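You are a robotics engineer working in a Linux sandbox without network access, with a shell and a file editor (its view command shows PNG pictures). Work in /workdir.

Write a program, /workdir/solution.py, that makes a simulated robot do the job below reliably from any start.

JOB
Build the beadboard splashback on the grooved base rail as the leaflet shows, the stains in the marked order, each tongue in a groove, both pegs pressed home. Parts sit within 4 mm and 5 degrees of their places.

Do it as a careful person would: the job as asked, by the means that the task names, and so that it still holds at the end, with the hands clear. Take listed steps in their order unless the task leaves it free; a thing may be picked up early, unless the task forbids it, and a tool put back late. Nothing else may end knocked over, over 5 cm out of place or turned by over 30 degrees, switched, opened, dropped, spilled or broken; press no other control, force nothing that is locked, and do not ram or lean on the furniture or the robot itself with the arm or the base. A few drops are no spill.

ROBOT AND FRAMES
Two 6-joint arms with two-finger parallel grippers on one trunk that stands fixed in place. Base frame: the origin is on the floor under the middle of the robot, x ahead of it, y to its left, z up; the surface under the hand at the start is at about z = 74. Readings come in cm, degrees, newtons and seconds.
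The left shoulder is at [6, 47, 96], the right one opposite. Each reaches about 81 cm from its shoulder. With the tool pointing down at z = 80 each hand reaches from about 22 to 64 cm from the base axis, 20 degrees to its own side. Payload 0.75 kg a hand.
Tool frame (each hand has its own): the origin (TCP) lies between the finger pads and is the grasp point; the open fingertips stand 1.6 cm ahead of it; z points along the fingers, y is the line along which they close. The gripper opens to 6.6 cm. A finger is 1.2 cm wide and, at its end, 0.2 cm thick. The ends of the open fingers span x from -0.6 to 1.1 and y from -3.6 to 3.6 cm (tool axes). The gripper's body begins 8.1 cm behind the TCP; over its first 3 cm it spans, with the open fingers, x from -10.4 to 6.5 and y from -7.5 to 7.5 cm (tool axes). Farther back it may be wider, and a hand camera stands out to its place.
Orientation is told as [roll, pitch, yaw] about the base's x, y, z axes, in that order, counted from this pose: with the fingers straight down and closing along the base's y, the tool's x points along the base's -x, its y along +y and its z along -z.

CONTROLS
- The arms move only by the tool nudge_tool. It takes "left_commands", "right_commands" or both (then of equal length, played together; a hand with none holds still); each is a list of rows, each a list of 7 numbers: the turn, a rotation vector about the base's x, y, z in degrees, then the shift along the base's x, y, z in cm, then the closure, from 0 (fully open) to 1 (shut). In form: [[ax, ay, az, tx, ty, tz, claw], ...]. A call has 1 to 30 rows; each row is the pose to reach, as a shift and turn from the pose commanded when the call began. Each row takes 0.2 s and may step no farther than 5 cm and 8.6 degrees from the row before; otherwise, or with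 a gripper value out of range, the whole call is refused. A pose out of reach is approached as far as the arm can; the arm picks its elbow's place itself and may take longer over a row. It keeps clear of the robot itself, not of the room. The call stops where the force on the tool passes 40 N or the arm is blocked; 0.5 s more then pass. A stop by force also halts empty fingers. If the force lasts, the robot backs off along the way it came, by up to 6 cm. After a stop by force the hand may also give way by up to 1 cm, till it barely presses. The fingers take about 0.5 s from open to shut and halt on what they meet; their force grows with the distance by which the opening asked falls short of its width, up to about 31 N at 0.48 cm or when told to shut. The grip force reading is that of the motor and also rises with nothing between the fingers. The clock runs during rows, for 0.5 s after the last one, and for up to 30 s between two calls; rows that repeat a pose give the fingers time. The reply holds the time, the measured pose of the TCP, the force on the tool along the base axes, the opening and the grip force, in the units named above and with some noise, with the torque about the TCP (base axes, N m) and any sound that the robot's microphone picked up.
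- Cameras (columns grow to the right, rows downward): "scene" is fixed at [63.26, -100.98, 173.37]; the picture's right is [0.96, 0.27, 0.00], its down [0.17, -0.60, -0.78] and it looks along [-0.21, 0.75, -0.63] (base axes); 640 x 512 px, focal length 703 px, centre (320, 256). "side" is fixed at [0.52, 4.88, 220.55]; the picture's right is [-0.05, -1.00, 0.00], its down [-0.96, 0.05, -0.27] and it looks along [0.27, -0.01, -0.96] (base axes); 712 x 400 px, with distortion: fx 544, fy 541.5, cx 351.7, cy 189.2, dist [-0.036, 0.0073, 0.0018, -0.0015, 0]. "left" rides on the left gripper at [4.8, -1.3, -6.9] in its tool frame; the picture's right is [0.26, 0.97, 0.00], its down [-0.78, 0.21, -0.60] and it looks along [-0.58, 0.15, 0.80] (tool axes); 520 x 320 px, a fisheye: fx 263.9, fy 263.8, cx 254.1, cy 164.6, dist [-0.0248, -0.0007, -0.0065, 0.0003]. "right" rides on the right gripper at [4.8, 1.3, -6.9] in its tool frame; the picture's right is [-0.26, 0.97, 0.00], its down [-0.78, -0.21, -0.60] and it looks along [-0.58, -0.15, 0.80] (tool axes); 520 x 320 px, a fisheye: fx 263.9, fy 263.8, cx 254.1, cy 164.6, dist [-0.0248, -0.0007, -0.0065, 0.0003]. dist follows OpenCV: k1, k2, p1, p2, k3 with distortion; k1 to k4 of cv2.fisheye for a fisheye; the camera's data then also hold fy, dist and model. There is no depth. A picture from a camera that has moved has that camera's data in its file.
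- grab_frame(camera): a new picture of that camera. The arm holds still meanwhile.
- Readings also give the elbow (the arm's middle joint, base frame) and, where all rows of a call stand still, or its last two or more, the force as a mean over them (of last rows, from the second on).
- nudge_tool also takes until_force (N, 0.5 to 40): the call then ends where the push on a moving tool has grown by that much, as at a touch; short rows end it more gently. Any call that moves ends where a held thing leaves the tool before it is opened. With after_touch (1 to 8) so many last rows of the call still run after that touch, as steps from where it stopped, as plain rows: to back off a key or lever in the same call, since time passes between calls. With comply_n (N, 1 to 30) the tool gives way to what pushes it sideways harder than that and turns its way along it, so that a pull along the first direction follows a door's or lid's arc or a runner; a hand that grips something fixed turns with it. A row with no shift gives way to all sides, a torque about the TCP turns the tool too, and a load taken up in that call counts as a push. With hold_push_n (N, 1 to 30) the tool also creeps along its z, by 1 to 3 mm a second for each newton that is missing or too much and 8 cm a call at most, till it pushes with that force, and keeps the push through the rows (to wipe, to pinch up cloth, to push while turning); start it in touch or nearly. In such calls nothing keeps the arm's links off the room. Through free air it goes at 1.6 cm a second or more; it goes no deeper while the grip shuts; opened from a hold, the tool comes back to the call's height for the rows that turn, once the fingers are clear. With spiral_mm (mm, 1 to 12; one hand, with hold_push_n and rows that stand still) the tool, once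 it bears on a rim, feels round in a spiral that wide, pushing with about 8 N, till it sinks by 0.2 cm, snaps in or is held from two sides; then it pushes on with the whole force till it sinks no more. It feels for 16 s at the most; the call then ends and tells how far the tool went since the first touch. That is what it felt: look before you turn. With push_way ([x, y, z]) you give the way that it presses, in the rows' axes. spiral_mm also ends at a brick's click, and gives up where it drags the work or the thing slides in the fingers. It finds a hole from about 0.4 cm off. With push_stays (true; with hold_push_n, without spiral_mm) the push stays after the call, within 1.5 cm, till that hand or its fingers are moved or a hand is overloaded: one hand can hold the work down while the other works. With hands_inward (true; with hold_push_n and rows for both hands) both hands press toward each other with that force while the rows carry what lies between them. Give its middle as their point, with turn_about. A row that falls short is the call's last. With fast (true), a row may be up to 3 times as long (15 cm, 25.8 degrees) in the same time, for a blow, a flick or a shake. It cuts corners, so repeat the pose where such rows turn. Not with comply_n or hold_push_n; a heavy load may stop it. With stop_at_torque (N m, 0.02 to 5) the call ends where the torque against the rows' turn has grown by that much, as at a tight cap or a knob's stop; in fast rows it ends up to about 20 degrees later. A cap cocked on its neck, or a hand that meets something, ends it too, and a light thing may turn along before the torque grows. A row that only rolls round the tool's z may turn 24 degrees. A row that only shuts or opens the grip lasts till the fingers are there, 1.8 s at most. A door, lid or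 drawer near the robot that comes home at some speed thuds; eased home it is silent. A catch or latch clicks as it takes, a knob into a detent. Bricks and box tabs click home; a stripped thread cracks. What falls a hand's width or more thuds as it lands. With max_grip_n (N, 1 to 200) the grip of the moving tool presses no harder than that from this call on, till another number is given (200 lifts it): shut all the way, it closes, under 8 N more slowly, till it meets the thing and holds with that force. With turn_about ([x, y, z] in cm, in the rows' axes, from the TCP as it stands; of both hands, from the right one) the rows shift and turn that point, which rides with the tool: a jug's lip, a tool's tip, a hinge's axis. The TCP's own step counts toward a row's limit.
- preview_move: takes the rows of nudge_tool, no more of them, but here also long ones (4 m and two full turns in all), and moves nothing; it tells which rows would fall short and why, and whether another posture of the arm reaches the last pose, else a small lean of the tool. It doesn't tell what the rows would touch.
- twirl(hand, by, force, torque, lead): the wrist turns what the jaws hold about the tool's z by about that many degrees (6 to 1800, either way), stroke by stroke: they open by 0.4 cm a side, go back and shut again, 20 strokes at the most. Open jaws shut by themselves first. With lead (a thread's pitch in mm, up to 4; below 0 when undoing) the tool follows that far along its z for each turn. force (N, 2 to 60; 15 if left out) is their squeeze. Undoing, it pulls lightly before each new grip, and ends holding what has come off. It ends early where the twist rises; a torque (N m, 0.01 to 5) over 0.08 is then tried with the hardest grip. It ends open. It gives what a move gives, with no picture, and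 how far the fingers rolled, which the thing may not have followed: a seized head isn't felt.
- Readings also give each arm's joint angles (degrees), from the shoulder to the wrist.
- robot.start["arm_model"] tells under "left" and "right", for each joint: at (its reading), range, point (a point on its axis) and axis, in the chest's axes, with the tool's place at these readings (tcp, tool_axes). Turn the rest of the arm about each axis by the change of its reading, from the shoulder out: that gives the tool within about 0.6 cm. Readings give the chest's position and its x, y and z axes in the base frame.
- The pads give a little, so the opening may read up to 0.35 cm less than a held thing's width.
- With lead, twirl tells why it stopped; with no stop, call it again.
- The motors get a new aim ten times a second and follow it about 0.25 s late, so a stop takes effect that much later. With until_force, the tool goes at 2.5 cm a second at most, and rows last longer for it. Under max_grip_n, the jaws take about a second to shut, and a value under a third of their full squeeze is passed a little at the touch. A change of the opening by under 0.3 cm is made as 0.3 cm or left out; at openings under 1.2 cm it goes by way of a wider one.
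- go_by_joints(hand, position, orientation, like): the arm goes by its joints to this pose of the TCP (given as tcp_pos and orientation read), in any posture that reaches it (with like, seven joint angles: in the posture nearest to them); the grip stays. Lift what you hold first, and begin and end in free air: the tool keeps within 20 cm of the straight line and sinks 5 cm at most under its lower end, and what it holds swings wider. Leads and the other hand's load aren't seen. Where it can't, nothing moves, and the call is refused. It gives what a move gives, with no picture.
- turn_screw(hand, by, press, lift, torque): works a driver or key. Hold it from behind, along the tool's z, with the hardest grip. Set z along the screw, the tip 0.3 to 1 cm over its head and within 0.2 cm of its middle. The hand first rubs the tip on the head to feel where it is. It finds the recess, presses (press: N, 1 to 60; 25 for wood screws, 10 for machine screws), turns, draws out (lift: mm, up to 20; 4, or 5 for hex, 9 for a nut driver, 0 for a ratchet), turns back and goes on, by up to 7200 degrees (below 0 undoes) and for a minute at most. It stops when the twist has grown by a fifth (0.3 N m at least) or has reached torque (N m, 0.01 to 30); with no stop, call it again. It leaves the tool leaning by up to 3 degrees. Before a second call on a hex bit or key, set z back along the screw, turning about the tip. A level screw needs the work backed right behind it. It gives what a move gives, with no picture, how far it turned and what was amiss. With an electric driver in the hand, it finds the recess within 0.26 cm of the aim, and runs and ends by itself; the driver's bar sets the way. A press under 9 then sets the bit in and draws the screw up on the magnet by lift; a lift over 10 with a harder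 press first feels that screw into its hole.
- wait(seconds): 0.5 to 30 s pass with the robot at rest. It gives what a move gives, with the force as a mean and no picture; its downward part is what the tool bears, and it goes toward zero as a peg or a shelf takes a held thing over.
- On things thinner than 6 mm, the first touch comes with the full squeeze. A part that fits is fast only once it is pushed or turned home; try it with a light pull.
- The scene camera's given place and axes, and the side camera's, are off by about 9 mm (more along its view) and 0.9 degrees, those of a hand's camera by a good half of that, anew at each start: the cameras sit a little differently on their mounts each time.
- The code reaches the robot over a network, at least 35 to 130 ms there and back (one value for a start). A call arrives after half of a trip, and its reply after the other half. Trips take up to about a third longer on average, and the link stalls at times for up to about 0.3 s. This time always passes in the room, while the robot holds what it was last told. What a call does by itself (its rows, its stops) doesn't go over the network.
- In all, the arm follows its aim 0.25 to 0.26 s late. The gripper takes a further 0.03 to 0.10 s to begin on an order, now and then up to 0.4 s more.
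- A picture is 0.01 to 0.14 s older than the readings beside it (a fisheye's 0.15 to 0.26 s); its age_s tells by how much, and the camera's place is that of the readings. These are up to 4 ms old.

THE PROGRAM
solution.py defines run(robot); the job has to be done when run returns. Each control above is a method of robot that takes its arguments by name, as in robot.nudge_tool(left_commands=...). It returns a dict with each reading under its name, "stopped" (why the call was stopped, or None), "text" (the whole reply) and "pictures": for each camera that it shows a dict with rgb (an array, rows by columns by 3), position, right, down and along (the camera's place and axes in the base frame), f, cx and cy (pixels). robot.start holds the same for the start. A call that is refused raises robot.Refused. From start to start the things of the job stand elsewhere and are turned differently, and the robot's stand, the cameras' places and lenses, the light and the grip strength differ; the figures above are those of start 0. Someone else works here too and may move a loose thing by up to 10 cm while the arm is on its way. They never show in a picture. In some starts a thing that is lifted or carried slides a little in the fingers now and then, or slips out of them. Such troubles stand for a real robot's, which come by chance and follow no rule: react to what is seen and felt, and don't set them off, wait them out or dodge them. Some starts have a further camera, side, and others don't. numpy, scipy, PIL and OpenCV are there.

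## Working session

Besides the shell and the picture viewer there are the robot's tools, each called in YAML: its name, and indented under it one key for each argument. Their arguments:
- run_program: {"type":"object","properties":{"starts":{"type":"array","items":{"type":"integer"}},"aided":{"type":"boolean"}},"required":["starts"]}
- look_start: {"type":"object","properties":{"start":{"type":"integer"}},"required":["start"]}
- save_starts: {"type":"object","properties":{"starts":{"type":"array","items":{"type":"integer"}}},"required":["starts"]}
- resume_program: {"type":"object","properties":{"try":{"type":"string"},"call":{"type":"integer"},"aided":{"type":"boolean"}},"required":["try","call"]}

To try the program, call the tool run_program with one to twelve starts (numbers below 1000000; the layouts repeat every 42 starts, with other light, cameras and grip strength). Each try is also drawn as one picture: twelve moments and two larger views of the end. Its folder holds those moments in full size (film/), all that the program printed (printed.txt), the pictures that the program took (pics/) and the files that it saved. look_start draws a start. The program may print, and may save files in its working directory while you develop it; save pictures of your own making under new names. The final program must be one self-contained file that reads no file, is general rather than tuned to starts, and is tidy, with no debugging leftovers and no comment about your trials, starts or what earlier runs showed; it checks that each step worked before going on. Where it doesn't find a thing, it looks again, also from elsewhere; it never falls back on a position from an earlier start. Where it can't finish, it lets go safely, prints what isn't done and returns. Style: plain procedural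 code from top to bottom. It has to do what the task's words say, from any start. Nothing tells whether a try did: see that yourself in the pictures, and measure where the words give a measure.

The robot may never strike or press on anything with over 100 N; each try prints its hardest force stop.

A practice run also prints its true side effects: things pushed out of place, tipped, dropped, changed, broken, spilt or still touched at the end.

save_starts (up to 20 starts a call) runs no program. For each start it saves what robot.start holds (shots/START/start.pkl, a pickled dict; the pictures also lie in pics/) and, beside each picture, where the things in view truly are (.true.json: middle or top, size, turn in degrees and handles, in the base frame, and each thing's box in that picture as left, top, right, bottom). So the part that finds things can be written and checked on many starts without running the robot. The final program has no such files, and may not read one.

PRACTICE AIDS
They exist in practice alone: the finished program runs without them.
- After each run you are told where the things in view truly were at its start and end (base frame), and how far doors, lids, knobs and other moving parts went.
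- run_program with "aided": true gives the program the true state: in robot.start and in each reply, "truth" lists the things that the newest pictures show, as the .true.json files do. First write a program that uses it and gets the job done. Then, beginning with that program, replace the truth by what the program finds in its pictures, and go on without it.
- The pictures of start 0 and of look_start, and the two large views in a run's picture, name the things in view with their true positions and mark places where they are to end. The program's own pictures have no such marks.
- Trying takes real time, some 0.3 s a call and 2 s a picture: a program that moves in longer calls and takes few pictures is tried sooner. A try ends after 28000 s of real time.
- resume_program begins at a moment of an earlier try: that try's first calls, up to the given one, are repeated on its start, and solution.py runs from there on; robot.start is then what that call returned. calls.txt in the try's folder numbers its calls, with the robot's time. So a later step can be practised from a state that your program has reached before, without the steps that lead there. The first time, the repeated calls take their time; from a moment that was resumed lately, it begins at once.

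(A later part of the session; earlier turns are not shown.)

```bash
cd /workdir && cat src/p8_find.py
```

```text
# ---------------------------------------------------------------- finding things

def place_fixture(T):
    """Enters the rail and the racks, with a board in each slot of the racks, at T."""
    state.things = []
    state.fixture = add_thing("fixture", T, "fixed")
    for x, y in RACK_SLOTS:
        add_thing("board", in_panel(x, y, 8.5), "rack")


def find_fixture(pictures):
    """Finds the rail and the racks in the pictures of the fixed cameras, searching all of the table before the robot."""
    middle = shift(52, 0, TABLE) @ spin(2, -np.pi / 2)
    place_fixture(middle)
    shots = [make_shot(picture, grey_gains(picture["rgb"])) for picture in pictures]
    tops = np.concatenate([grid(np.arange(a[0] + 1, b[0], 1.7), np.arange(a[1] + 0.8, b[1], 1.4), [b[2]])
                           for a, b in SHAPES["fixture"].boxes])
    around = grid(np.arange(-46, 46.1, 1.7), np.arange(-25, 9.1, 1.7), [0])
    apart = np.min([np.maximum(a - around, around - b)[:, :2].max(1) for a, b in SHAPES["fixture"].boxes], 0)
    around = around[(apart > 0.8) & (apart < 5)]
    probes = []
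    for shot in shots:
        eye = shot.T[:3, 3]
        bare = around[np.isinf(first_hit(eye, apply(middle, around) - eye, state.things))]
        probes.append((shot, cv2.GaussianBlur(shot.wood, (0, 0), 1.5), np.r_[tops, bare],
                       np.r_[np.full(len(tops), 1 / len(tops)), np.full(len(bare), -1 / len(bare))]))
    best = np.zeros(3)
    for steps in ((np.arange(-20, 21, 2), np.arange(-24, 25, 2), np.arange(-15, 16, 5)),
                  (np.arange(-2, 2.1, 0.5), np.arange(-2, 2.1, 0.5), np.arange(-4, 4.1, 1))):
        guesses = best + grid(*steps)
        poses = middle @ spin(2, guesses[:, 2] * DEG)
        poses[:, :2, 3] += guesses[:, :2]
        scores = np.concatenate([sum(sample(wood, pixels(shot, apply(part, points))) @ signs
                                     for shot, wood, points, signs in probes)
                                 for part in np.array_split(poses, 16)])
        best = guesses[scores.argmax()]
    place_fixture(poses[scores.argmax()])
    fit_outline(shots[:1], state.fixture, state.fixture, spread_of(middle, (0.7, 0.7, 0.001), (0.001, 0.001, 1.5)))
    place_fixture(state.fixture.T)


CELL = 0.2
MAP_X, MAP_Y = np.arange(-54, 54, CELL), np.arange(-28, 42, CELL)
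POST_PRINT = [(-1.9, 1.9, -7.85, 5.35), (-1.2, 1.2, -8.85, 8.85)]
FOOTPRINTS = {"leaflet": [(-21, 21, 0, 12)], "cap": [(-26.5, 26.5, -1.8, 1.8)], "tongued post": POST_PRINT,
              "grooved post": POST_PRINT, "board": [(-2.3, 2.3, -8, 8)],
              "peg": [(-0.8, 0.8, -1.9, -0.7), (-0.35, 0.35, -0.7, 1.8)]}
LYING = spin(0, np.pi / 2)
ON_FACE = [shift(z=1.3) @ LYING @ spin(2, a) for a in (0, np.pi)]
ON_EDGE = [shift(z=1.8) @ LYING @ spin(2, a) for a in (np.pi / 2, -np.pi / 2)]
RESTING = {"cap": [shift(z=1.1)], "peg": [shift(z=0.8) @ LYING],
           "grooved post": [ON_FACE[0], ON_EDGE[0]], "tongued post": [T @ shift(-0.1) for T in ON_FACE] + ON_EDGE[:1],
           "board": [shift(z=-0.7) @ T for T in ON_FACE]}


def table_map(shots):
    """The table from above, just over its top: 1 where all pictures show some unknown thing, 0 where it is bare."""
    points = apply(state.fixture.T, grid(MAP_X, MAP_Y, [0.85]))
    filled, views = np.ones(len(points), np.float32), np.zeros(len(points))
    for shot in shots:
        uv = pixels(shot, points)
        seen = sample(shot.usable * ~cover(shot, obstacles(), 0.15), uv) > 0
        seen &= (points - shot.T[:3, 3]) @ shot.T[:3, 2] > 1
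        filled[seen] = np.minimum(filled, sample(shot.solid, uv))[seen]
        views += seen
    return np.minimum(filled, 0.3 + 0.35 * views).astype(np.float32).reshape(len(MAP_X), len(MAP_Y))


def likely_places(filled, kind, count):
    """The places and turns (with scores) at which the kind's footprint matches the map best."""
    prints = np.array(FOOTPRINTS[kind], float)
    half = int(np.hypot(abs(prints[:, :2]).max(), abs(prints[:, 2:]).max()) / CELL) + 7
    cells = grid(*2 * [np.arange(-half, half + 1) * CELL], [0])
    best, turns = np.full(filled.shape, -1.0), np.zeros(filled.shape)
    for turn in {"leaflet": np.arange(-45, 46, 3), "cap": np.arange(-90, 90, 2)}.get(kind, np.arange(0, 360, 5)) * DEG:
        x, y, _ = apply(spin(2, -turn), cells).T
        apart = np.min([np.maximum.reduce([x0 - x, x - x1, y0 - y, y - y1]) for x0, x1, y0, y1 in prints], 0)
        inside, ring = apart < -0.05, (apart > 0.15) & (apart < 0.9) & ((y < 8) | (kind != "leaflet"))
        kernel = (inside / inside.sum() - ring / ring.sum()).reshape(2 * half + 1, -1).astype(np.float32)
        scores = cv2.filter2D(filled, -1, kernel, borderType=cv2.BORDER_CONSTANT)
        turns[scores > best], best = turn, np.maximum(best, scores)
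    best[:, MAP_Y > (40 if kind == "leaflet" else 22)] = -1
    places = []
    for _ in range(count):
        i, j = np.unravel_index(best.argmax(), best.shape)
        places.append((in_panel(MAP_X[i], MAP_Y[j]) @ spin(2, turns[i, j]), best[i, j]))
        best[max(0, i - 12):i + 13, max(0, j - 12):j + 13] = -1
    return [(T, score) for T, score in places if score > 0.35]


def nearest_shots(shots, thing, count=6):
    """The closest pictures that show most of the thing."""
    points = apply(thing.T, thing.shape.skin)
    return sorted(shots, key=lambda s: norm(s.T[:3, 3] - thing.T[:3, 3]) / (in_view(s, points).mean() ** 2 + 0.01))[:count]


def faces_of(box):
    """Points spread over a box's faces, and their outward normals, each as long as the area that its point stands for."""
    counts = np.ceil((box[1] - box[0]) / 1.5)
    cell = (box[1] - box[0]) / counts
    lines = [low + size * (np.arange(count) + 0.5) for low, size, count in zip(box[0], cell, counts)]
    points, normals = [], []
    for axis, side in np.ndindex(3, 2):
        points.append(grid(*lines[:axis], [box[side, axis]], *lines[axis + 1:]))
        normals += [np.eye(3)[axis] * (2 * side - 1) * cell.prod() / cell[axis]] * len(points[-1])
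    return np.concatenate(points), np.array(normals)


def unexplained(shot):
    """For each pixel: 1 where it shows some unknown thing over the table, -1 where it shows the bare table, else 0."""
    table = Record(T=state.fixture.T, shape=Record(boxes=np.array([[(-52, -27.5, -0.1), (52, 16, 0)]])))
    known = shot.usable * cover(shot, [table], 0) * ~cover(shot, obstacles(), 0.25)
    return cv2.GaussianBlur((2 * shot.solid - 1) * known, (0, 0), 2)


def fallen_pose(signs, thing, spots, start):
    """The pose, flat, upright or propped up, in which a board or post best covers what pictures show of unknown things.

    The search sets out from the pose start, turned every way, at each of the spots. Returns the score too.
    """
    random = np.random.default_rng(3)
    points, normals = faces_of(thing.shape.boxes[0])
    poses = spin(2, random.uniform(0, 2 * np.pi, len(spots))) @ start
    poses[:, :3, 3] += spots
    for size in np.geomspace(2.5, 0.1, 26):
        moves = size * random.normal(size=(len(poses), 6)) * random.uniform(0, 1.5, (len(poses), 1))
        poses[:, :3, 3] += moves[:, :3]
        poses[:, :3, :3] = poses[:, :3, :3] @ Rotation.from_rotvec(moves[:, 3:] * (9, 9, 18) * DEG).as_matrix()
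        places, outward = apply(poses, points), normals @ np.swapaxes(poses[:, :3, :3], 1, 2)
        areas = [np.maximum(outward @ unit(shot.T[:3, 3] - poses[:, :3, 3])[..., None], 0)[..., 0] for shot, _ in signs]
        scores = np.mean([(area * sample(sign, pixels(shot, places))).sum(1) for (shot, sign), area in zip(signs, areas)], 0)
        aloft = np.minimum(places[..., 2].min(1) - TABLE, room(places[:, ::2], np.zeros(len(points[::2])), obstacles()))
        scores -= np.maximum(-5 * aloft, 2 * aloft) + 0.3 * (poses[:, 2, 3] - TABLE)
        poses = np.repeat(poses[np.argsort(-scores)[:200]], 10, 0)
    return poses[0], scores.max()


def fallen_guesses(shots, thing, filled):
    """Poses, with their doubts and merits, in which a board or post may have come down."""
    random = np.random.default_rng(4)
    signs = [(shot, unexplained(shot)) for shot in shots]
    chances = (filled * (filled > 0.6) * (MAP_Y < 16)).ravel().astype(float) + 1e-6
    spots = np.r_[apply(state.fixture.T, random.choice(grid(MAP_X, MAP_Y, [0]), 5000, p=chances / chances.sum())),
                  random.normal((*thing.T[:2, 3], TABLE), (6, 6, 0), (3000, 3))]
    centre, guesses = shift(*thing.shape.boxes[0].mean(0)), []
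    for start in (shift(z=3) @ LYING, shift(z=9.5)):
        T, score = fallen_pose(signs, thing, spots, start)
        body = T @ centre
        guesses += [(body @ spin(2, roll) @ spin(0, flip) @ inv(centre), spread_of(body, (0.5, 0.5, 0.6), (4, 4, 10)), 0.15)
                    for roll, flip in grid(np.arange(4) * np.pi / 2, (0, np.pi)) if score > 0]
    return guesses


def slide_to_fit(shots, thing):
    """Tries a board or post further along its length, where its long edges fit as well, and keeps a clearly better pose."""
    before, fits = thing.T, []
    for along in (0, -1.5, 1.5, -3, 3, -4.5, 4.5):
        thing.T = before @ shift(z=along)
        fits.append((fit_outline(shots, thing, thing, spread_of(thing.T, (0.3, 0.3, 0.8), (2, 2, 4))), thing.T))
    scores = [fit.share * min(fit.length / (fits[0][0].length + 1), 1) for fit, _ in fits]
    thing.T = fits[np.argmax(scores)][1] if max(scores) > scores[0] + 0.08 else before


def find_on_table(shots, thing, fallen=False):
    """Looks in the pictures for a lost thing that lies on the table or, if fallen, on others; tells whether it was found."""
    filled, guesses, last = table_map(shots), [], thing.T
    for place, score in likely_places(filled, thing.kind, 3):
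        doubt = spread_of(place, (0.25, 0.25, 0.03), (0.2, 0.2, 4 if thing.kind == "peg" else 1.2))
        guesses += [(place @ spin(2, turn) @ T, doubt, 0.3 * score) for T in RESTING[thing.kind] for turn in (0, np.pi)]
    if fallen and thing.kind in UPRIGHTS:
        guesses += fallen_guesses(shots, thing, filled)
    found = []
    for thing.T, doubt, merit in guesses:
        share = fit_outline(nearest_shots(shots, thing), thing, thing, doubt).share
        found.append((share + merit, share, thing.T))
    _, share, T = max(found, key=lambda entry: entry[0], default=(0, 0, last))
    thing.T, thing.where = (T, "table") if share > 0.45 else (last, "lost")
    if fallen and thing.kind in UPRIGHTS and share > 0.45:
        slide_to_fit(nearest_shots(shots, thing), thing)
    return share > 0.45


def best_view(shots, faces, subject):
    """The picture that shows one of the faces (points and normal) largest: pixels a square cm, picture, points seen."""
    views = []
    for shot in shots:
        eye = shot.T[:3, 3]
        for points, normal in faces:
            seen = in_view(shot, points) & (first_hit(eye, points - eye, obstacles(subject)) > 0.995)
            sizes = shot.lens["f"] ** 2 * ((eye - points) @ normal) / norm(eye - points, axis=1) ** 3
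            views.append((sizes.mean() * seen.mean() ** 3, shot, points[seen]))
    return max(views, key=lambda view: view[0])


def clear_view(shots, faces, subject, toward):
    """A picture that shows one of the faces well, and the points seen; takes further pictures where there is none."""
    target = faces[0][0].mean(0)
    for aside in (0, -0.6, 0.6, None):
        size, shot, points = best_view(shots, faces, subject)
        if size > 12:
            return shot, points
        if aside is not None:
            shots.append(look_at(nearer_arm(target), target, np.add(toward, (aside, 0, 0)), 24, subject))
    raise GiveUp("a stain cannot be seen")


def colour_at(shot, points):
    """Brightness, red to green and green to blue, as logarithms."""
    red, green, blue = np.log(np.median(sample(shot.rgb, pixels(shot, points)), 0) / shot.level + 0.02)
    return np.array([green, red - green, green - blue])


STAINS = {"bare": (0.65, 0.09, 0.18), "honey": (0.27, 0.35, 0.59), "walnut": (-0.4, 0.33, 0.25)}


def mark_colour(shots, index):
    """The colour of a mark on the rail's front, in the light in which the rail's own wood looks bare."""
    patch = apply(in_panel(board_x(index)), grid((-2.3, -0.6, -0.1, 0.4, 2.1), [-2.25], (2.2, 2.5, 2.8)))
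    shot, points = clear_view(shots, [(patch, -state.fixture.T[:3, 1])], None, (0, -1, 0.9))
    on_mark = norm(points - patch.mean(0), axis=1) < 1
    return colour_at(shot, points[on_mark]) - colour_at(shot, points[~on_mark]) + STAINS["bare"]


def board_colour(shots, board):
    faces = [(apply(board.T, grid((-1.5, -0.2, 1), [0.6 * side], np.linspace(3.5, 7, 5))), side * board.T[:3, 1]) for side in (-1, 1)]
    return colour_at(*clear_view(shots, faces, board, (0, -0.6, 1)))


def match_stains(shots):
    """Gives each board the stain that it has, and returns the stains that the marks ask for, from left to right."""
    boards, stains = things_of("board"), np.array(list(STAINS.values()))
    wanted, offered = (norm((np.array(colours)[:, None] - stains) * (weight, 1.5, 1.2), axis=2) ** 2 for colours, weight in (
        ([mark_colour(shots, index) for index in range(BOARD_COUNT)], 0.5), ([board_colour(shots, b) for b in boards], 0.25)))
    unlike = wanted[:, None] + offered[None]
    marks = []
    for mark, board in zip(*linear_sum_assignment(unlike.min(2))):
        boards[board].stain = list(STAINS)[unlike[mark, board].argmin()]
        marks.append(boards[board].stain)
    return marks


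def groove_shade(shot, thing, side):
    """How much darker the middle of one narrow side (side is -1 or 1 along the thing's x) is than its lips."""
    edge, lip = -side * thing.shape.boxes[0, 0, 0], 0.7 * thing.shape.boxes[0, 1, 1]
    lines = np.array([apply(thing.T, grid([edge], [y], np.arange(-5, 7, 0.5))) for y in (-lip, lip, -0.1, 0, 0.1)])
    eye = shot.T[:3, 3]
    seen = in_view(shot, lines).all(0) & (first_hit(eye, lines[3] - eye, obstacles(thing)) > 1)
    light = np.log(sample(shot.features[..., 0], pixels(shot, lines)) + 10)
    return np.median((light[:2].min(0) - light[2:].min(0))[seen]) if seen.sum() > 5 else 0.0


def find_hole(shots, near):
    """The middle of the dark hole in the cap's top, from the rays to it and from the frame near, where it should be."""
    steps = np.arange(-1.6, 1.61, 0.04)
    points = apply(near, grid(steps, steps, [0]))
    H = np.eye(3) / 0.25 ** 2
    g, sighted = H @ near[:3, 3], False
    for shot in shots:
        seen = in_view(shot, points).astype(np.float32)
        grey = sample(shot.features[..., 0], pixels(shot, points))
        spot, around = (np.divide(*(cv2.GaussianBlur(image.reshape(len(steps), -1), (0, 0), size) + 1e-6
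                                    for image in (seen * grey, seen))).ravel() for size in (4, 14))
        dark = seen * (1 - spot / around) * (norm(points - near[:3, 3], axis=1) < 1.1)
        if dark.max() > 0.1:
            ray = unit(points[dark.argmax()] - shot.T[:3, 3])
            across = (np.eye(3) - np.outer(ray, ray)) / 0.04 ** 2
            H, g, sighted = H + across, g + across @ shot.T[:3, 3], True
    if not sighted:
        raise Setback("the hand's camera does not show the hole")
    return np.linalg.solve(H, g)
```

```bash
cd /workdir && cat src/p9_plan.py src/p3_things.py
```

```text
# ---------------------------------------------------------------- choosing grasps

def grasps_at(centre, closing, thickness, tilts, bite, cost=0.0, turn=np.eye(4), spare=2.2):
    """Grasps that close along the x (0) or y (1) of the thing, turned by turn; at tilt 0 the fingers point down that z.

    The fingertips go bite cm past centre, and open by spare cm more than the thickness.
    """
    square = shift(*centre) @ turn @ spin(2, (1 - closing) * np.pi / 2) @ spin(1, np.pi)
    return [Record(G=square @ spin(1, tilt * DEG) @ spin(2, flip) @ shift(-0.3, 0, bite - 1.6), thickness=thickness,
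                   opening=min(thickness + spare, OPENING), cost=cost + 0.1 * abs(np.sin(tilt * DEG)))
            for tilt in tilts for flip in (0, np.pi)]


ROLLS = spin(2, np.arange(24) * 15 * DEG)
CAP_END_GRASPS = [grasp for x in (9, 13, 17, 19.5, 21, 24.5)
                  for grasp in grasps_at((x, 0, 0), 1, 3.6, np.r_[-50, -45, -40:41:10, 45, 50], 0.5, 0.03 * abs(x - 18), spare=1.8)]


def down_to_table(grasp, up, depth):
    """The grasp, moved along its fingers till the lower fingertip is just over a table that lies depth under the thing."""
    tips = apply(grasp.G, grid([-0.25, 0.9], np.array([-1, 1]) * (grasp.opening / 2 + 0.25), [1.6]))
    grasp.G = grasp.G @ shift(z=((tips @ up).min() + depth - 0.03) / -(grasp.G[:3, 2] @ up))
    return grasp


def make_grasps():
    fan, sides = np.arange(-90, 91, 15), np.r_[-135:-44:15, 45:136:15]
    grasps = {"board": grasps_at((-0.2, 0, 6.6), 1, 1.2, fan, 1.4) + grasps_at((-0.2, 0, -6.6), 1, 1.2, fan + 180, 1.4, 0.3)
              + grasps_at((0, 0, 6.9), 0, 4.8, np.arange(-60, 61, 15), 1.1, 1.0, spare=1.2), "cap": [], "peg": []}
    for z in (-3, 1.5):
        grasps["board"] += grasps_at((-0.2, 0, z), 1, 1.2, sides, 1.2, 0.3) + grasps_at((0, 0, z), 0, 4.8, sides, 0.1, 1.0, spare=1.2)
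    for kind, tongue in (("tongued post", 0.4), ("grooved post", 0.0)):
        grasps[kind] = grasps_at((0, 0, 6.6), 1, 2.6, fan, 1.2) + grasps_at((tongue / 2, 0, 6.6), 0, 3.6 + tongue, fan, 1.0, 0.4)
        for z in (-3.5, 0, 3):
            grasps[kind] += (grasps_at((0, 0, z), 1, 2.6, sides, 1.1, 0.1)
                             + grasps_at((tongue / 2, 0, z), 0, 3.6 + tongue, sides, 0.8, 0.3, spare=1.8))
        for z in (-1.5, 1.5):
            grasps[kind] += grasps_at((tongue / 2, 0, z), 0, 3.6 + tongue, sides[abs(abs(sides) - 90) < 40], -0.1, 2.0, spare=0.9)
    for x, roll in grid((-4, -2, 0, 2, 4), (-16, -8, 0, 8, 16)):
        grasps["cap"] += [down_to_table(grasp, UP, 0.9) for grasp in grasps_at(
            (x, 0, 0), 1, 3.6, np.arange(-40, 41, 10), 0.5, 0.08 * x * x + 0.07 * abs(roll), spin(0, roll * DEG), 1.6)]
    for askew, roll in grid((-30, -15, 0, 15, 30), (-12, -6, 0, 6, 12)):
        turn, cost = inv(LYING) @ spin(2, askew * DEG), 0.04 * abs(askew) + 0.012 * roll ** 2
        found = grasps_at((0, 0, 1.3), 0, 1.6 + abs(askew) / 300, np.arange(-40, 41, 10), 0.5, cost,
                          turn @ spin(1, roll * DEG), 1.1 + abs(askew) / 60)
        if askew == 0:
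            found += grasps_at((0, 0, -1), 0, 0.56, np.arange(-40, 41, 10), 0.5, 1 + cost, turn @ spin(1, roll * DEG), 1.6)
        if askew == roll == 0:
            found += grasps_at((0, 0, 0), 1, 3.8, np.arange(-40, 41, 10), 0.5, 0.8, turn, 1.0)
        grasps["peg"] += [down_to_table(grasp, (0, 1, 0), 0.8) for grasp in found]
    return grasps


GRASPS = make_grasps()
HEAD_GRASPS = [down_to_table(grasp, (0, 1, 0), 0.8) for roll in (-10, 0, 10) for tilt in np.arange(15, 41, 5)
               for grasp in grasps_at((0, 0, 1.3), 0, 1.6, (-tilt, tilt), 0.5, 0.06 * abs(roll) + 0.04 * max(25 - tilt, 0),
                                      inv(LYING) @ spin(1, roll * DEG), 1.1) if max(grasp.G[2, 0], grasp.G[2, 2]) < 0]
EDGE_GRASPS = [grasp for z, roll in grid((-5, 4.5), (-20, 0, 20)) for grasp in grasps_at(
    (-0.2, 0, z), 1, 1.2, np.r_[-120:-59:15, 60:121:15], -0.8, 1.5, spin(2, roll * DEG))]
BACK_OFF = np.array([shift(z=-d) for d in (0, 1, 2.5, 4, 6)])
MEETINGS = np.array([pose(turn, at) for turn in Rotation.random(400, random_state=0).as_matrix()
                     for at in ((40, -7, 110), (40, 7, 110), (46, 0, 110))])


def grasps_for(thing):
    """The grasps for a thing; a fallen board may also be taken askew by its edge, so that it tips into the fingers."""
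    return GRASPS[thing.kind] + (EDGE_GRASPS if (thing.kind, thing.where) == ("board", "table") else [])


def ill_omen(arm, u):
    """A cost for joint readings like those at which the present step has already failed."""
    return sum((0.8 * np.exp(-(np.nan_to_num(norm(u - posture, axis=-1)) / (30 * DEG)) ** 2) for posture in arm.failed_at),
               np.zeros(u.shape[:-1]))


def stroke_costs(arm, tools, openings, things):
    """For rows of tool poses (ways by poses): how strained and cramped each way is; infinite if it cannot be gone."""
    u = solve(arm, tools)
    costs = np.where((abs(np.diff(u, axis=1)) < 50 * DEG).all((1, 2)), strain(u).max(1) + ill_omen(arm, u).max(1), np.inf)
    costs[tools[:, 0, 2, 3] - 9 * tools[:, 0, 2, 2] < TABLE + 2] = np.inf
    for opening in np.unique(openings):
        good = np.nonzero(np.isfinite(costs) & (np.array(openings) == opening))[0]
        if len(good):
            least = clearance(arm, u[good].reshape(-1, 6), opening, things).reshape(2, len(good), -1).min(2)
            costs[good] += np.where(least > 0.15, 2 * np.maximum(0, 1 - least) ** 2, np.inf).sum(0)
    return costs


def handling_costs(arm, thing, grasps, way, things=None):
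    """What it takes, with each grasp, to close on or let go of the thing at way[0] and to move it along the way."""
    things = obstacles(thing) if things is None else things
    G = np.array([g.G for g in grasps])
    stand_in = Record(T=way[0], shape=thing.shape)
    costs = stroke_costs(arm, (way[0] @ G)[:, None] @ BACK_OFF, [g.opening for g in grasps], things + [stand_in])
    good = np.nonzero(np.isfinite(costs))[0]
    if len(good):
        costs[good] = np.maximum(costs[good], stroke_costs(arm, way[None] @ G[good, None],
                                                           [grasps[k].thickness for k in good], things))
    return costs + [g.cost for g in grasps]


def reach_costs(arm, grasps, poses):
    """How well the arm reaches each grasp (rows) with the thing at each of the poses (columns)."""
    costs = []
    for grasp in grasps:
        tools = poses @ grasp.G
        u = joints_for(arm, tools)
        costs.append(strain(u) + ill_omen(arm, u) + 0.4 * (1 + tools[:, 2, 2]) ** 2)
    return np.array(costs)


def sharing_costs(giver, grasp, taker, grasps, margin):
    """How close the giver's hand, holding with grasp, comes to the taker's with each of its grasps."""
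    balls = hand_balls(taker, 5.5)
    hands = np.array([g.G for g in grasps])[:, None] @ BACK_OFF[::4]
    givers = [Record(T=grasp.G @ back, shape=hand_shape(giver, grasp.opening)) for back in BACK_OFF[::4]]
    least = room(apply(hands, balls[:, :3]).reshape(len(grasps), -1, 3), np.tile(balls[:, 3], 2), givers)
    return np.where(least > margin, 2 + 0.5 * (AMPLE - least) + 6 * np.maximum(0, 1 - least), np.inf) + [g.cost for g in grasps]


def handover_costs(giver, grasp, reach, plan, level, margin=1.0):
    """Costs (the taker's grasps by meeting places) of going on after a handover from this grasp."""
    taker = other(giver)
    onward = plan.onward[level][taker.name]
    good = np.nonzero(np.isfinite(onward[:plan.square]))[0]
    costs = np.full((len(onward), len(MEETINGS)), np.inf)
    if len(good) and np.isfinite(reach).any():
        sharing = sharing_costs(giver, grasp, taker, [plan.grasps[k] for k in good], margin)
        costs[good] = (onward[good] + sharing)[:, None] + plan.reach[taker.name][good] + reach
    return costs


def way_costs(arm, thing, grasps, plan):
    return np.array([handling_costs(arm, thing, grasps, way) + extra for way, extra in zip(plan.ways, plan.extras)])


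def make_plan(thing, ways, extras, grasps=None):
    """What it takes, for each arm and grasp, to bring the thing in by the best of several ways.

    A way is a row of the thing's poses from its end back; extras are the ways' own costs. Entry n of onward
    holds the costs with up to n handovers; with a list of grasps given, there are none.
    """
    plan = Record(grasps=grasps or grasps_for(thing), square=len(GRASPS[thing.kind]), ways=ways, extras=extras, reach={},
                  levels=1 if grasps else 4)
    plan.onward = [{arm.name: way_costs(arm, thing, plan.grasps, plan).min(0) for arm in state.arms}]
    return plan


def allow_handovers(plan, count):
    """Extends the plan to so many handovers."""
    plan.reach = plan.reach or {arm.name: reach_costs(arm, plan.grasps, MEETINGS) for arm in state.arms}
    while len(plan.onward) <= count:
        level = len(plan.onward) - 1
        plan.onward.append({arm.name: np.minimum(plan.onward[level][arm.name], [
            handover_costs(arm, g, reach, plan, level).min() for g, reach in zip(plan.grasps, plan.reach[arm.name])])
            for arm in state.arms})


def raised(T, heights=(0, 2, 4.5)):
    return np.array([shift(z=height) @ T for height in heights])


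def choose_pick(thing, plan):
    """The arm and the grasp with which to pick the thing up."""
    picks = {arm.name: handling_costs(arm, thing, plan.grasps, raised(thing.T)) for arm in state.arms}
    for level in range(plan.levels):
        if level:
            allow_handovers(plan, level)
        totals = np.array([picks[arm.name] + plan.onward[level][arm.name] for arm in state.arms])
        if totals.min() < (np.inf if level == plan.levels - 1 else 4.5 + 4 * level):
            k, g = np.unravel_index(totals.argmin(), totals.shape)
            return state.arms[k], plan.grasps[g]
    raise Setback(f"no grasp brings the {thing.kind} to its place")


def choose_poke(face, half, past, leans, stroke, things, onward=()):
    """An arm, a pose in which its shut fingertips touch a face that is to be pushed along its z, and the cost.

    The face has the half sizes half; the tips reach past cm beyond its middle and start stroke cm before it.
    From there they must be able to go on by each of the shifts in onward.
    """
    tips = np.concatenate([grid(np.linspace(low, high, 4), np.linspace(-thick, thick, 5), [z]) for z in np.arange(-1.5, 1.7, 0.1)
                           for low, high, thick in [(0.36 * z - 0.68, 1.05 - 0.25 * z, 0.93 - 0.43 * z)]])
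    angles = grid(np.arange(0, 360, 15), leans, np.arange(0, 360, 30)) * DEG
    tools = spin(2, angles[:, 0]) @ spin(1, angles[:, 1]) @ spin(2, angles[:, 2]) @ shift(-0.25, 0, past - 1.6)
    points = apply(tools, tips)
    tools[:, 2, 3] -= np.where((abs(points[..., :2]) < half).all(2), points[..., 2], -9).max(1)
    stations = [face @ shift(z=-back) for back in (stroke, stroke / 2, 0, -0.5)] + [shift(*move) @ face for move in onward]
    strokes = np.array(stations) @ tools[:, None]
    slipping_off = 0.6 * angles[:, 1] ** 2 + 2 * (1 - half[1] / half[0]) * tools[:, 1, 1] ** 2
    costs = np.array([stroke_costs(arm, strokes, np.zeros(len(tools)), things) + slipping_off
                      + np.minimum(strain(solve(arm, face @ shift(z=2.5) @ tools)), 3) for arm in state.arms])
    k, best = np.unravel_index(costs.argmin(), costs.shape)
    return state.arms[k], strokes[best, 2], costs.min()


# ---------------------------------------------------------------- things
# The panel's frame: origin under the middle of the rail, x the way the panel grows (left to right),
# y away from the robot, z up. A part's own frame lies like the panel's when the part is in its place.

RAIL_TOP = 4.3
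SLOT_FLOOR = 2.6
CAP_TOP = 19.8
POST_X = 23.9
POST_Z = 9.75
PITCH = 4.4
BOARD_COUNT = 10
UPRIGHTS = ("board", "tongued post", "grooved post")
RACK_SLOTS = [(x + 2.4 * (i % 2), -19.7 + 5.6 * i) for x in (-36.5, 34.5) for i in range(5)]


def rectangle(x0, x1, y0, y1):
    return [(x0, y0), (x1, y0), (x1, y1), (x0, y1)]


def circle(radius):
    return [(radius * np.cos(a), radius * np.sin(a)) for a in np.arange(16) * np.pi / 8]


def make_shape(prisms, boxes, spacing=0.35):
    """Samples along the edges of upright prisms (point, direction, two face normals), and solid boxes.

    A prism is its profile, its lowest and highest z, and the size of its lower end as a share of the profile's.
    """
    samples = []
    for profile, low, high, taper in prisms:
        bottom, top = (np.c_[size * np.array(profile), np.full(len(profile), z)] for size, z in ((taper, low), (1, high)))
        sides = np.roll(top, -1, 0) - top
        normals = unit(np.cross(sides, top - bottom))
        for k, side in enumerate(sides):
            edges = [(bottom[k], taper * side, normals[k], -UP), (top[k], side, normals[k], UP)]
            if np.cross(sides[k - 1], side)[2] > 0:
                edges.append((bottom[k], top[k] - bottom[k], normals[k - 1], normals[k]))
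            for start, run, first, second in edges:
                n = max(1, round(norm(run) / spacing))
                samples += [(start + run * (i + 0.5) / n, run / n, first, second) for i in range(n)]
    boxes = np.array(boxes, float).reshape(-1, 3, 2).transpose(0, 2, 1)
    skin = [grid(*[np.linspace(a, b, 2 + int((b - a) / 1.1)) for a, b in box.T]) for box in boxes]
    return Record(samples=np.array(samples), boxes=boxes, skin=np.concatenate(skin))


def block_shape(boxes, spacing=0.35):
    return make_shape([(rectangle(*b[:4]), b[4], b[5], 1) for b in boxes], boxes, spacing)


POST_BOXES = [(-1.8, 1.8, -1.3, 1.3, -5.35, 7.85), (-1.22, 1.22, -0.55, 0.55, -8.85, -5.35),
              (-1.2, 1.2, -0.6, 0.6, 7.85, 8.85)]
BOARD_HALF = [(-1.9, -0.24), (-2.4, -0.24), (-2.4, -0.6), (1.5, -0.6), (1.95, -0.38), (1.95, -0.2), (2.4, -0.19)]
SHAPES = {
    "fixture": block_shape([(-26.5, 26.5, -2.2, 2.2, 0, RAIL_TOP), (-39.9, -30.7, -21.7, 4.7, 0, 3),
                            (31.1, 40.3, -21.7, 4.7, 0, 3), (-4.2, 4.2, -22.4, -19.6, 0, 2.8)], 0.6),
    "board": make_shape([(BOARD_HALF + [(x, -y) for x, y in BOARD_HALF[::-1]], -8, 8, 1)],
                        [(-2.4, 1.6, -0.6, 0.6, -8, 8), (1.6, 2.4, -0.19, 0.19, -8, 8)]),
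    "tongued post": block_shape(POST_BOXES + [(1.8, 2.2, -0.19, 0.19, -5.35, 7.85)]),
    "grooved post": block_shape(POST_BOXES),
    "cap": block_shape([(-26.5, 26.5, -1.8, 1.8, -1.1, 1.1)], 0.5),
    "leaflet": block_shape([(-21, 21, 0, 0.4, 0, 30.4)], 0.8),
    "panel": block_shape([(-26.5, 26.5, -1.8, 1.8, 0, CAP_TOP)], 5),
    "peg": make_shape([(circle(0.8), 0.7, 1.9, 1), (circle(0.28), -1.7, 0.7, 1), (circle(0.28), -1.9, -1.7, 0.6)],
                      [(-0.56, 0.56, -0.56, 0.56, 0.7, 1.9), (-0.19, 0.19, -0.19, 0.19, -1.85, 0.7)], 0.15),
}


def add_thing(kind, T, where):
    """Enters a thing in the picture of the world; where is "fixed", "rack", "table", "hand", "panel" or "lost"."""
    thing = Record(kind=kind, shape=SHAPES[kind], T=T, where=where, stain=None, stayed=False, has_fallen=False)
    state.things.append(thing)
    return thing


def obstacles(*but):
    return [thing for thing in state.things if thing.where != "lost" and not any(thing is exempt for exempt in but)]


def lost_things():
    return [thing for thing in state.things if thing.where == "lost"]


def things_of(kind):
    return [thing for thing in state.things if thing.kind == kind]


def in_panel(x, y=0.0, z=0.0):
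    return state.fixture.T @ shift(x, y, z)


def free_slots():
    slots = [in_panel(x, y, 8.5) for x, y in RACK_SLOTS]
    return [T for T in slots if not any(t.where == "rack" and norm((t.T - T)[:3, 3]) < 2 for t in state.things)]


def board_x(index):
    return 1.8 - POST_X + 2.4 + PITCH * index
```

```bash
cd /workdir && sed -n 330,600p src/pb_fit.py
```

```text
        spot = shift(*along * np.cross(across, UP) + aside * across) @ home
        aim = steady_at(arm, shift(z=2.9) @ spot)
        if follow([arm], raised(aim, (-1.5, -0.9, 0)), 0.35) or peg.T[2, 3] < home[2, 3] + 1.95:
            break
        move_thing([arm], shift(z=3.8) @ spot, 0.7)
        measure_peg(arm, take_shot(arm))
        if off_place(peg.T, home)[2] > 12:
            raise Setback("the peg has turned in the fingers")
    else:
        raise Setback("the peg misses its hole")
    let_go([arm], "panel")
    peg.T = shift(z=1.4) @ home


def set_peg(peg):
    """Sets the peg into its hole and presses it home."""
    arm = arm_for(peg)
    if peg.where == "table":
        take_peg(peg, arm)
    if peg.where == "hand":
        start_peg(peg, arm)
    home = shift(z=TABLE + CAP_TOP - 0.7 - peg.T[2, 3]) @ peg.T
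    for force in (22, 26, 30):
        press_down(peg, apply(home, [0, 0, 1.9]), force)
        peg.T = home
        _, height, _ = inspect(peg, home, [look_at(arm, home[:3, 3] + UP, (0, -1, 0.2), 13, peg)])
        if height < 0.15:
            return
    raise Setback("a peg does not go home")


# ---------------------------------------------------------------- laying things ready

def once_built(thing):
    """What will be in the way of handling the thing when the panel stands."""
    return [t for t in obstacles(thing) if t.where == "fixed" or (t.kind, t.where) == ("peg", "table")] + [
        Record(T=in_panel(0, 0, -2.3 * (thing.kind == "cap")), shape=SHAPES["panel"], kind="panel", where="panel")]


def as_lying(thing):
    return thing.T if thing.where == "table" and lies_flat(thing) else in_panel(0) @ RESTING[thing.kind][0]


def moved_to(T, places):
    """The poses of a thing that lies at T when it is moved to these places (x, y, degrees turned)."""
    poses = spin(2, places[:, 2] * DEG) @ pose(T[:3, :3])
    poses[:, :3, 3] = apply(state.fixture.T, np.c_[places[:, :2], np.full(len(places), T[2, 3] - TABLE)])
    return poses


def room_for(thing, poses, things):
    points = apply(poses, thing.shape.skin)
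    return room(points, np.zeros(points.shape[1]), things)


def pick_costs(thing, things, at=None):
    """What it takes each arm (rows) to pick the thing up with each grasp, from where it lies or from the pose at."""
    way = raised(thing.T if at is None else at)
    return np.array([handling_costs(arm, thing, grasps_for(thing), way, things) for arm in state.arms])


def put_on_table(arm, way):
    """Lowers the held thing along the way, lets go, and sees how it lies."""
    thing = arm.held
    move_thing([arm], way[0], 0.7, touching=True)
    let_go([arm], "table")
    thing.T = shift(z=-4.5) @ way[-1]
    if refit([take_shot(arm)], thing, lying_doubts(thing)) < 0.5:
        thing.where = "lost"
    if thing.where == "lost":
        search(thing)


def lay_down(thing, spots, costs, judge=None):
    """Moves a thing that lies on the table, or is held, to the best of these spots; judge adds to the cost of a spot.

    If a neighbour turns out to have been moved, the spot may be taken: the thing then goes back to where it lay.
    """
    way_back = raised(thing.T, (0.1, 2, 4.5)) if thing.where == "table" else None
    if thing.where == "hand":
        arm = holders()[0]
        grasps = [holding(arm)]
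        moves = reach_costs(arm, grasps, spots)[None]
    else:
        make_room(thing)
        picks = pick_costs(thing, obstacles(thing))
        chosen = np.unique([k for row in picks for k in np.argsort(row)[:30] if np.isfinite(row[k])])
        grasps = [grasps_for(thing)[k] for k in chosen]
        moves = [row[chosen, None] + reach_costs(arm, grasps, spots) for arm, row in zip(state.arms, picks) if grasps]
    if not grasps or not len(spots):
        raise Setback(f"the {thing.kind} cannot be laid ready")
    best = np.argsort(costs + np.min(moves, (0, 1)))[:50]
    extras = costs[best] + [judge(T) if judge else 0 for T in spots[best]]
    heights = np.array([0.1, 0.4, 0.9] if thing.kind == "peg" or thing.where == "hand" else [0.1])
    ways = [raised(T, (height, 2, 4.5)) for T in spots[best] for height in heights]
    arm, way = fetch(thing, make_plan(thing, ways, np.add.outer(extras, 6 * (heights - 0.1)).ravel(), grasps))
    carry_to(arm, way[-1])
    look_at(other(arm), way[0, :3, 3], (0, -0.3, 1), 27, thing)
    if any(not lost.stayed for lost in lost_things()):
        if way_back is not None:
            carry_to(arm, way_back[-1])
            put_on_table(arm, way_back)
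        raise Setback("a thing on the table has been moved")
    put_on_table(arm, way)


def park_post(post, kept_free):
    """Lays a post near the table's front, clear of what is to be kept free."""
    lying = as_lying(post)
    askew = np.arctan2(lying[0, 2], lying[1, 2]) / DEG
    spots = moved_to(lying, grid(np.arange(-21, 22, 2), np.arange(-24, -17, 1.5), askew + np.array([-8, 0, 8, 172, 180, 188])))
    spots = spots[(room_for(post, spots, obstacles(post)) > 1) & (room_for(post, spots, kept_free) > 2.8)]
    lay_down(post, spots, 0.1 * norm(spots[:, :3, 3] - post.T[:3, 3], axis=1))


def park_peg(peg, kept_free=()):
    """Lays the peg in front of the rail, if it can where the arm on its hole's side will take it."""
    spots = moved_to(as_lying(peg), grid(np.arange(-26, 27, 2), np.arange(-24, -7, 1.25), np.arange(0, 360, 30)))
    least = room_for(peg, spots, obstacles(peg) + list(kept_free))
    spots, least = spots[least > 1.3], least[least > 1.3]
    upright = [g for g in HEAD_GRASPS if g.G[1, 2] < -0.7 and abs(g.G[1, 1]) < 0.1 and g.G[2, 2] < -0.4]
    near_panel = np.maximum(0, 12 + apply(inv(state.fixture.T), spots[:, :3, 3])[:, 1])
    arm, later = arm_for(peg), once_built(peg)
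    inserting = peg_costs(arm, peg, later)
    lay_down(peg, spots, np.minimum(reach_costs(arm, upright, spots).min(0), 4) + 0.4 * near_panel + AMPLE - least,
             lambda T: min((inserting + handling_costs(arm, peg, HEAD_GRASPS, raised(T), later)).min(), 5))


def crowding(cap, spots):
    """For each loose thing (rows), at which of these spots the cap would keep the fingers from it."""
    loose = [thing for thing in obstacles(cap) if thing.where == "table"]
    return loose, np.array([room_for(cap, spots, [thing]) < (1.3 if thing.kind == "peg" else 2.4)
                            for thing in loose]).reshape(-1, len(spots))


def park_cap(cap):
    """Lays the cap in front of the rail, where both hands can take it beside the standing panel; clears that place first."""
    lying = as_lying(cap) @ spin(2, np.pi * (as_lying(cap)[:3, 0] @ cap.T[:3, 0] < 0))
    askew = gap(cap_way(lying)[-1], lying)[5] / DEG
    spots = moved_to(lying, grid((-3.4, -2, 0, 2, 3.4), np.arange(-15, -10, 1.0), askew + np.array([-3, 0, 3])))
    later = [thing for thing in once_built(cap) if thing.where != "table"]
    costs = np.array([min(cap_grasps(cap, cap_way(T), later)[1], 20) for T in spots])
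    loose, crowded = crowding(cap, spots)
    best = np.argmin(costs + 2 * crowded.sum(0))
    for thing, in_the_way in zip(loose, crowded[:, best]):
        if in_the_way and cap.where == "table":
            attempt(park_peg if thing.kind == "peg" else park_post, thing, [Record(T=spots[best], shape=cap.shape)])
    free = room_for(cap, spots, obstacles(cap)) > 0.7
    lay_down(cap, spots[free], (costs + 10 * crowding(cap, spots)[1].sum(0))[free])


def drag_clear(thing):
    """Drags a lying thing, with the fingertips on its top, to the nearest spot at which a hand can take it."""
    things, centre = obstacles(thing), thing.T[:3, 3]
    top = centre + (20 - first_hit(centre + 20 * UP, -UP[None], [thing])[0]) * UP
    here = apply(inv(state.fixture.T), centre) * (1, 1, 0)
    places = here + grid(np.arange(-24, 25, 3), np.arange(-12, 13, 3), [0])
    places = places[(abs(places[:, 0]) < 50) & (places[:, 1] > -22)]
    least = min(room_for(thing, thing.T[None], things)[0], 0.3) - 0.2
    for spot in moved_to(thing.T, places[np.argsort(norm(places - here, axis=1))]):
        move = spot[:3, 3] - centre
        if room_for(thing, between(thing.T, spot), things).min() < least or pick_costs(thing, things, spot).min() > 3:
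            continue
        arm, T, cost = choose_poke(shift(*top) @ spin(0, np.pi), (2, 2), 0, (0, 20, 35, 50, 65), 3, things, (move / 2, move))
        if np.isfinite(cost):
            come_up(arm, T, -UP, 3)
            for offset in (-1.2 * UP, move + unit(move) - 1.2 * UP, move + unit(move) + 3 * UP):
                straight([arm], [shift(*offset) @ T], 0.7, touching=True)
            thing.T, thing.where = spot, "lost"
            return search(thing)
    raise Setback(f"the {thing.kind} lies where no hand can take it")


def make_room(thing):
    """Where the fingers cannot get at a lying thing, moves the neighbour that is in the way, or drags the thing clear."""
    for neighbour in obstacles(thing):
        if (thing.where == neighbour.where == "table" and np.isinf(pick_costs(thing, obstacles(thing)).min())
                and np.isfinite(pick_costs(thing, obstacles(thing, neighbour)).min())):
            moves = grid(np.arange(-9, 10, 1.5), np.arange(-9, 10, 1.5), (-4, 0, 4))
            spots = moved_to(neighbour.T, moves + (inv(state.fixture.T) @ neighbour.T)[:3, 3] * (1, 1, 0))
            free = (room_for(neighbour, spots, obstacles(neighbour)) > 0.7) & (room_for(neighbour, spots, [thing]) > 2.8)
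            lay_down(neighbour, spots[free], 0.2 * norm(moves[free], axis=1))
    if thing.where == "table" and thing.kind != "peg" and np.isinf(pick_costs(thing, obstacles(thing)).min()):
        drag_clear(thing)


def sweeps_for(peg, things):
    """Ways of an upright board that shift the peg toward where a hand can take it, and how poor each outcome is.

    The board's face or its grooved edge pushes the peg, or its tongue ploughs the peg aside, as from close by the rail.
    """
    x, y, _ = apply(inv(state.fixture.T), apply(peg.T, [0, 0, 0.5]))
    strokes = []
    if abs(y) < 5.4 and abs(x) < 26:
        for way, slant in grid((-1, 1), (35, 45)):
            blade = spin(2, np.arctan2(-np.sign(y) * np.sin(slant * DEG), way * np.cos(slant * DEG))) @ shift(-2.4)
            ends = [shift(x + way * along, 2.55 * np.sign(y)) @ blade for along in (-3.3, 7.5)]
            strokes.append((*ends, (x + 3 * way, 7 * np.sign(y)), 5 if x * way > 17 else -3))
    for heading, length, aside, flip in grid(np.arange(0, 360, 20) * DEG, (4, 8), (-1, 0, 1), (-0.5, 0.5)):
        frame = shift(x, y) @ spin(2, heading)
        ends = [frame @ shift(along, aside) @ spin(2, flip * np.pi) for along in (-3.8, length - 1.6)]
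        strokes.append((*ends, apply(frame, [length, 0, 0])[:2], 0.5 * abs(aside)))
    for heading, length in grid(np.arange(0, 360, 15) * DEG, (5, 9)):
        frame = shift(x, y) @ spin(2, heading)
        ends = [frame @ shift(along) @ spin(2, np.pi) for along in (-5.2, length - 3.4)]
        strokes.append((*ends, apply(frame, [length, 0, 0])[:2], 4))
    for heading, side, beyond in grid(np.arange(0, 360, 15) * DEG, (-1, 1), (1.1, 2)):
        frame = shift(x, y) @ spin(2, heading)
        ends = [frame @ shift(along, -side * beyond) @ spin(2, -side * 45 * DEG) @ shift(-2.4) for along in (-2.3, 7.5)]
        strokes.append((*ends, apply(frame, [3, 3 * side, 0])[:2], 2.5 - 0.5 * beyond))
    ways, costs = [], []
    for start, end, (x, y), cost in strokes:
        start, end = (in_panel(0, 0, 8.35) @ T for T in (start, end))
        way = np.array([shift(z=5.5) @ end, end, start, shift(z=5.5) @ start])
        swept = apply(between(start, end, 2), SHAPES["board"].skin)
        if room(swept, np.zeros(swept.shape[1]), things).min() > 0.1:
            spot = in_panel(x, y, 0.8)[:3, 3]
            far = min(norm((spot - arm.shoulder)[:2]) for arm in state.arms)
            free = 3 + room(spot[None, None], np.array([3.0]), things)[0]
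            ways.append(way)
            costs.append(cost + 0.6 * max(far - 60, 0) + 1.2 * max(5.5 - free, 0) + 3 * max(-22 - y, 0))
    if not ways:
        raise GiveUp("a peg lies where it cannot be swept from")
    best = np.argsort(costs)[:16]
    return [ways[k] for k in best], np.array(costs)[best] - min(costs)


def sweep_peg(board, peg):
    """Sweeps a peg that no hand can take with a board's lower end, stroke by stroke, till one can."""
    for _ in range(12):
        if pick_costs(peg, obstacles(peg, board)).min() < 4:
            return
        arm, way = fetch(board, make_plan(board, *sweeps_for(peg, obstacles(peg, board))))
        hold_over(arm, way)
        make_way(arm, way @ inv(arm.grip))
        for T in way[-2::-1]:
            move_thing([arm], T, 0.5, touching=True)
        peg.T, peg.where = way[1], "lost"
        search(peg)
    raise GiveUp("a peg lies where no hand can take it")


def rack_again(board):
    """Puts the board back into a rack: leaning, one corner first, which then finds the end of the slot."""
    if board.where == "rack":
        return
    stations = ((0, 0, 0), (0, 1.2, 0), (0.3, 2.0, 4), (0.3, 1.9, 10), (-0.7, 1.9, 10), (-0.7, 3.2, 10), (-0.7, 5, 10))
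    ways = [np.array([slot @ shift(end * (2.4 + x), 0, height - 8) @ spin(1, end * lean * DEG) @ shift(-2.4 * end, 0, 8)
                      for x, height, lean in stations]) for slot in free_slots() for end in (-1, 1)]
    arm, way = fetch(board, make_plan(board, ways, np.zeros(len(ways))))
    lower_in(arm, way, "rack")
    board.T = way[0]


def set_aside(thing):
    """Frees the hand: a board goes back into a rack, anything else onto a clear spot of the table."""
    if thing.kind == "board":
        return rack_again(thing)
    places = grid(np.arange(-24, 25, 3), np.arange(-23, -7, 2), np.arange(0, 360, 15))
    spots = np.concatenate([moved_to(in_panel(0) @ resting, places) for resting in RESTING[thing.kind]])
    least = room_for(thing, spots, obstacles(thing))
    lay_down(thing, spots[least > 1], AMPLE - least[least > 1])


def put_down(arms):
    """Lowers what the hands hold till it rests on something, and lets go."""
    thing = arms[0].held
    poses = raised(thing.T, -np.arange(0, 60, 0.2))
    rests = (room_for(thing, poses, obstacles(thing)) < 0) | (apply(poses, thing.shape.skin)[..., 2].min(1) < TABLE)
    move_thing(arms, poses[rests.argmax()], touching=True)
    let_go(arms, "lost")
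```

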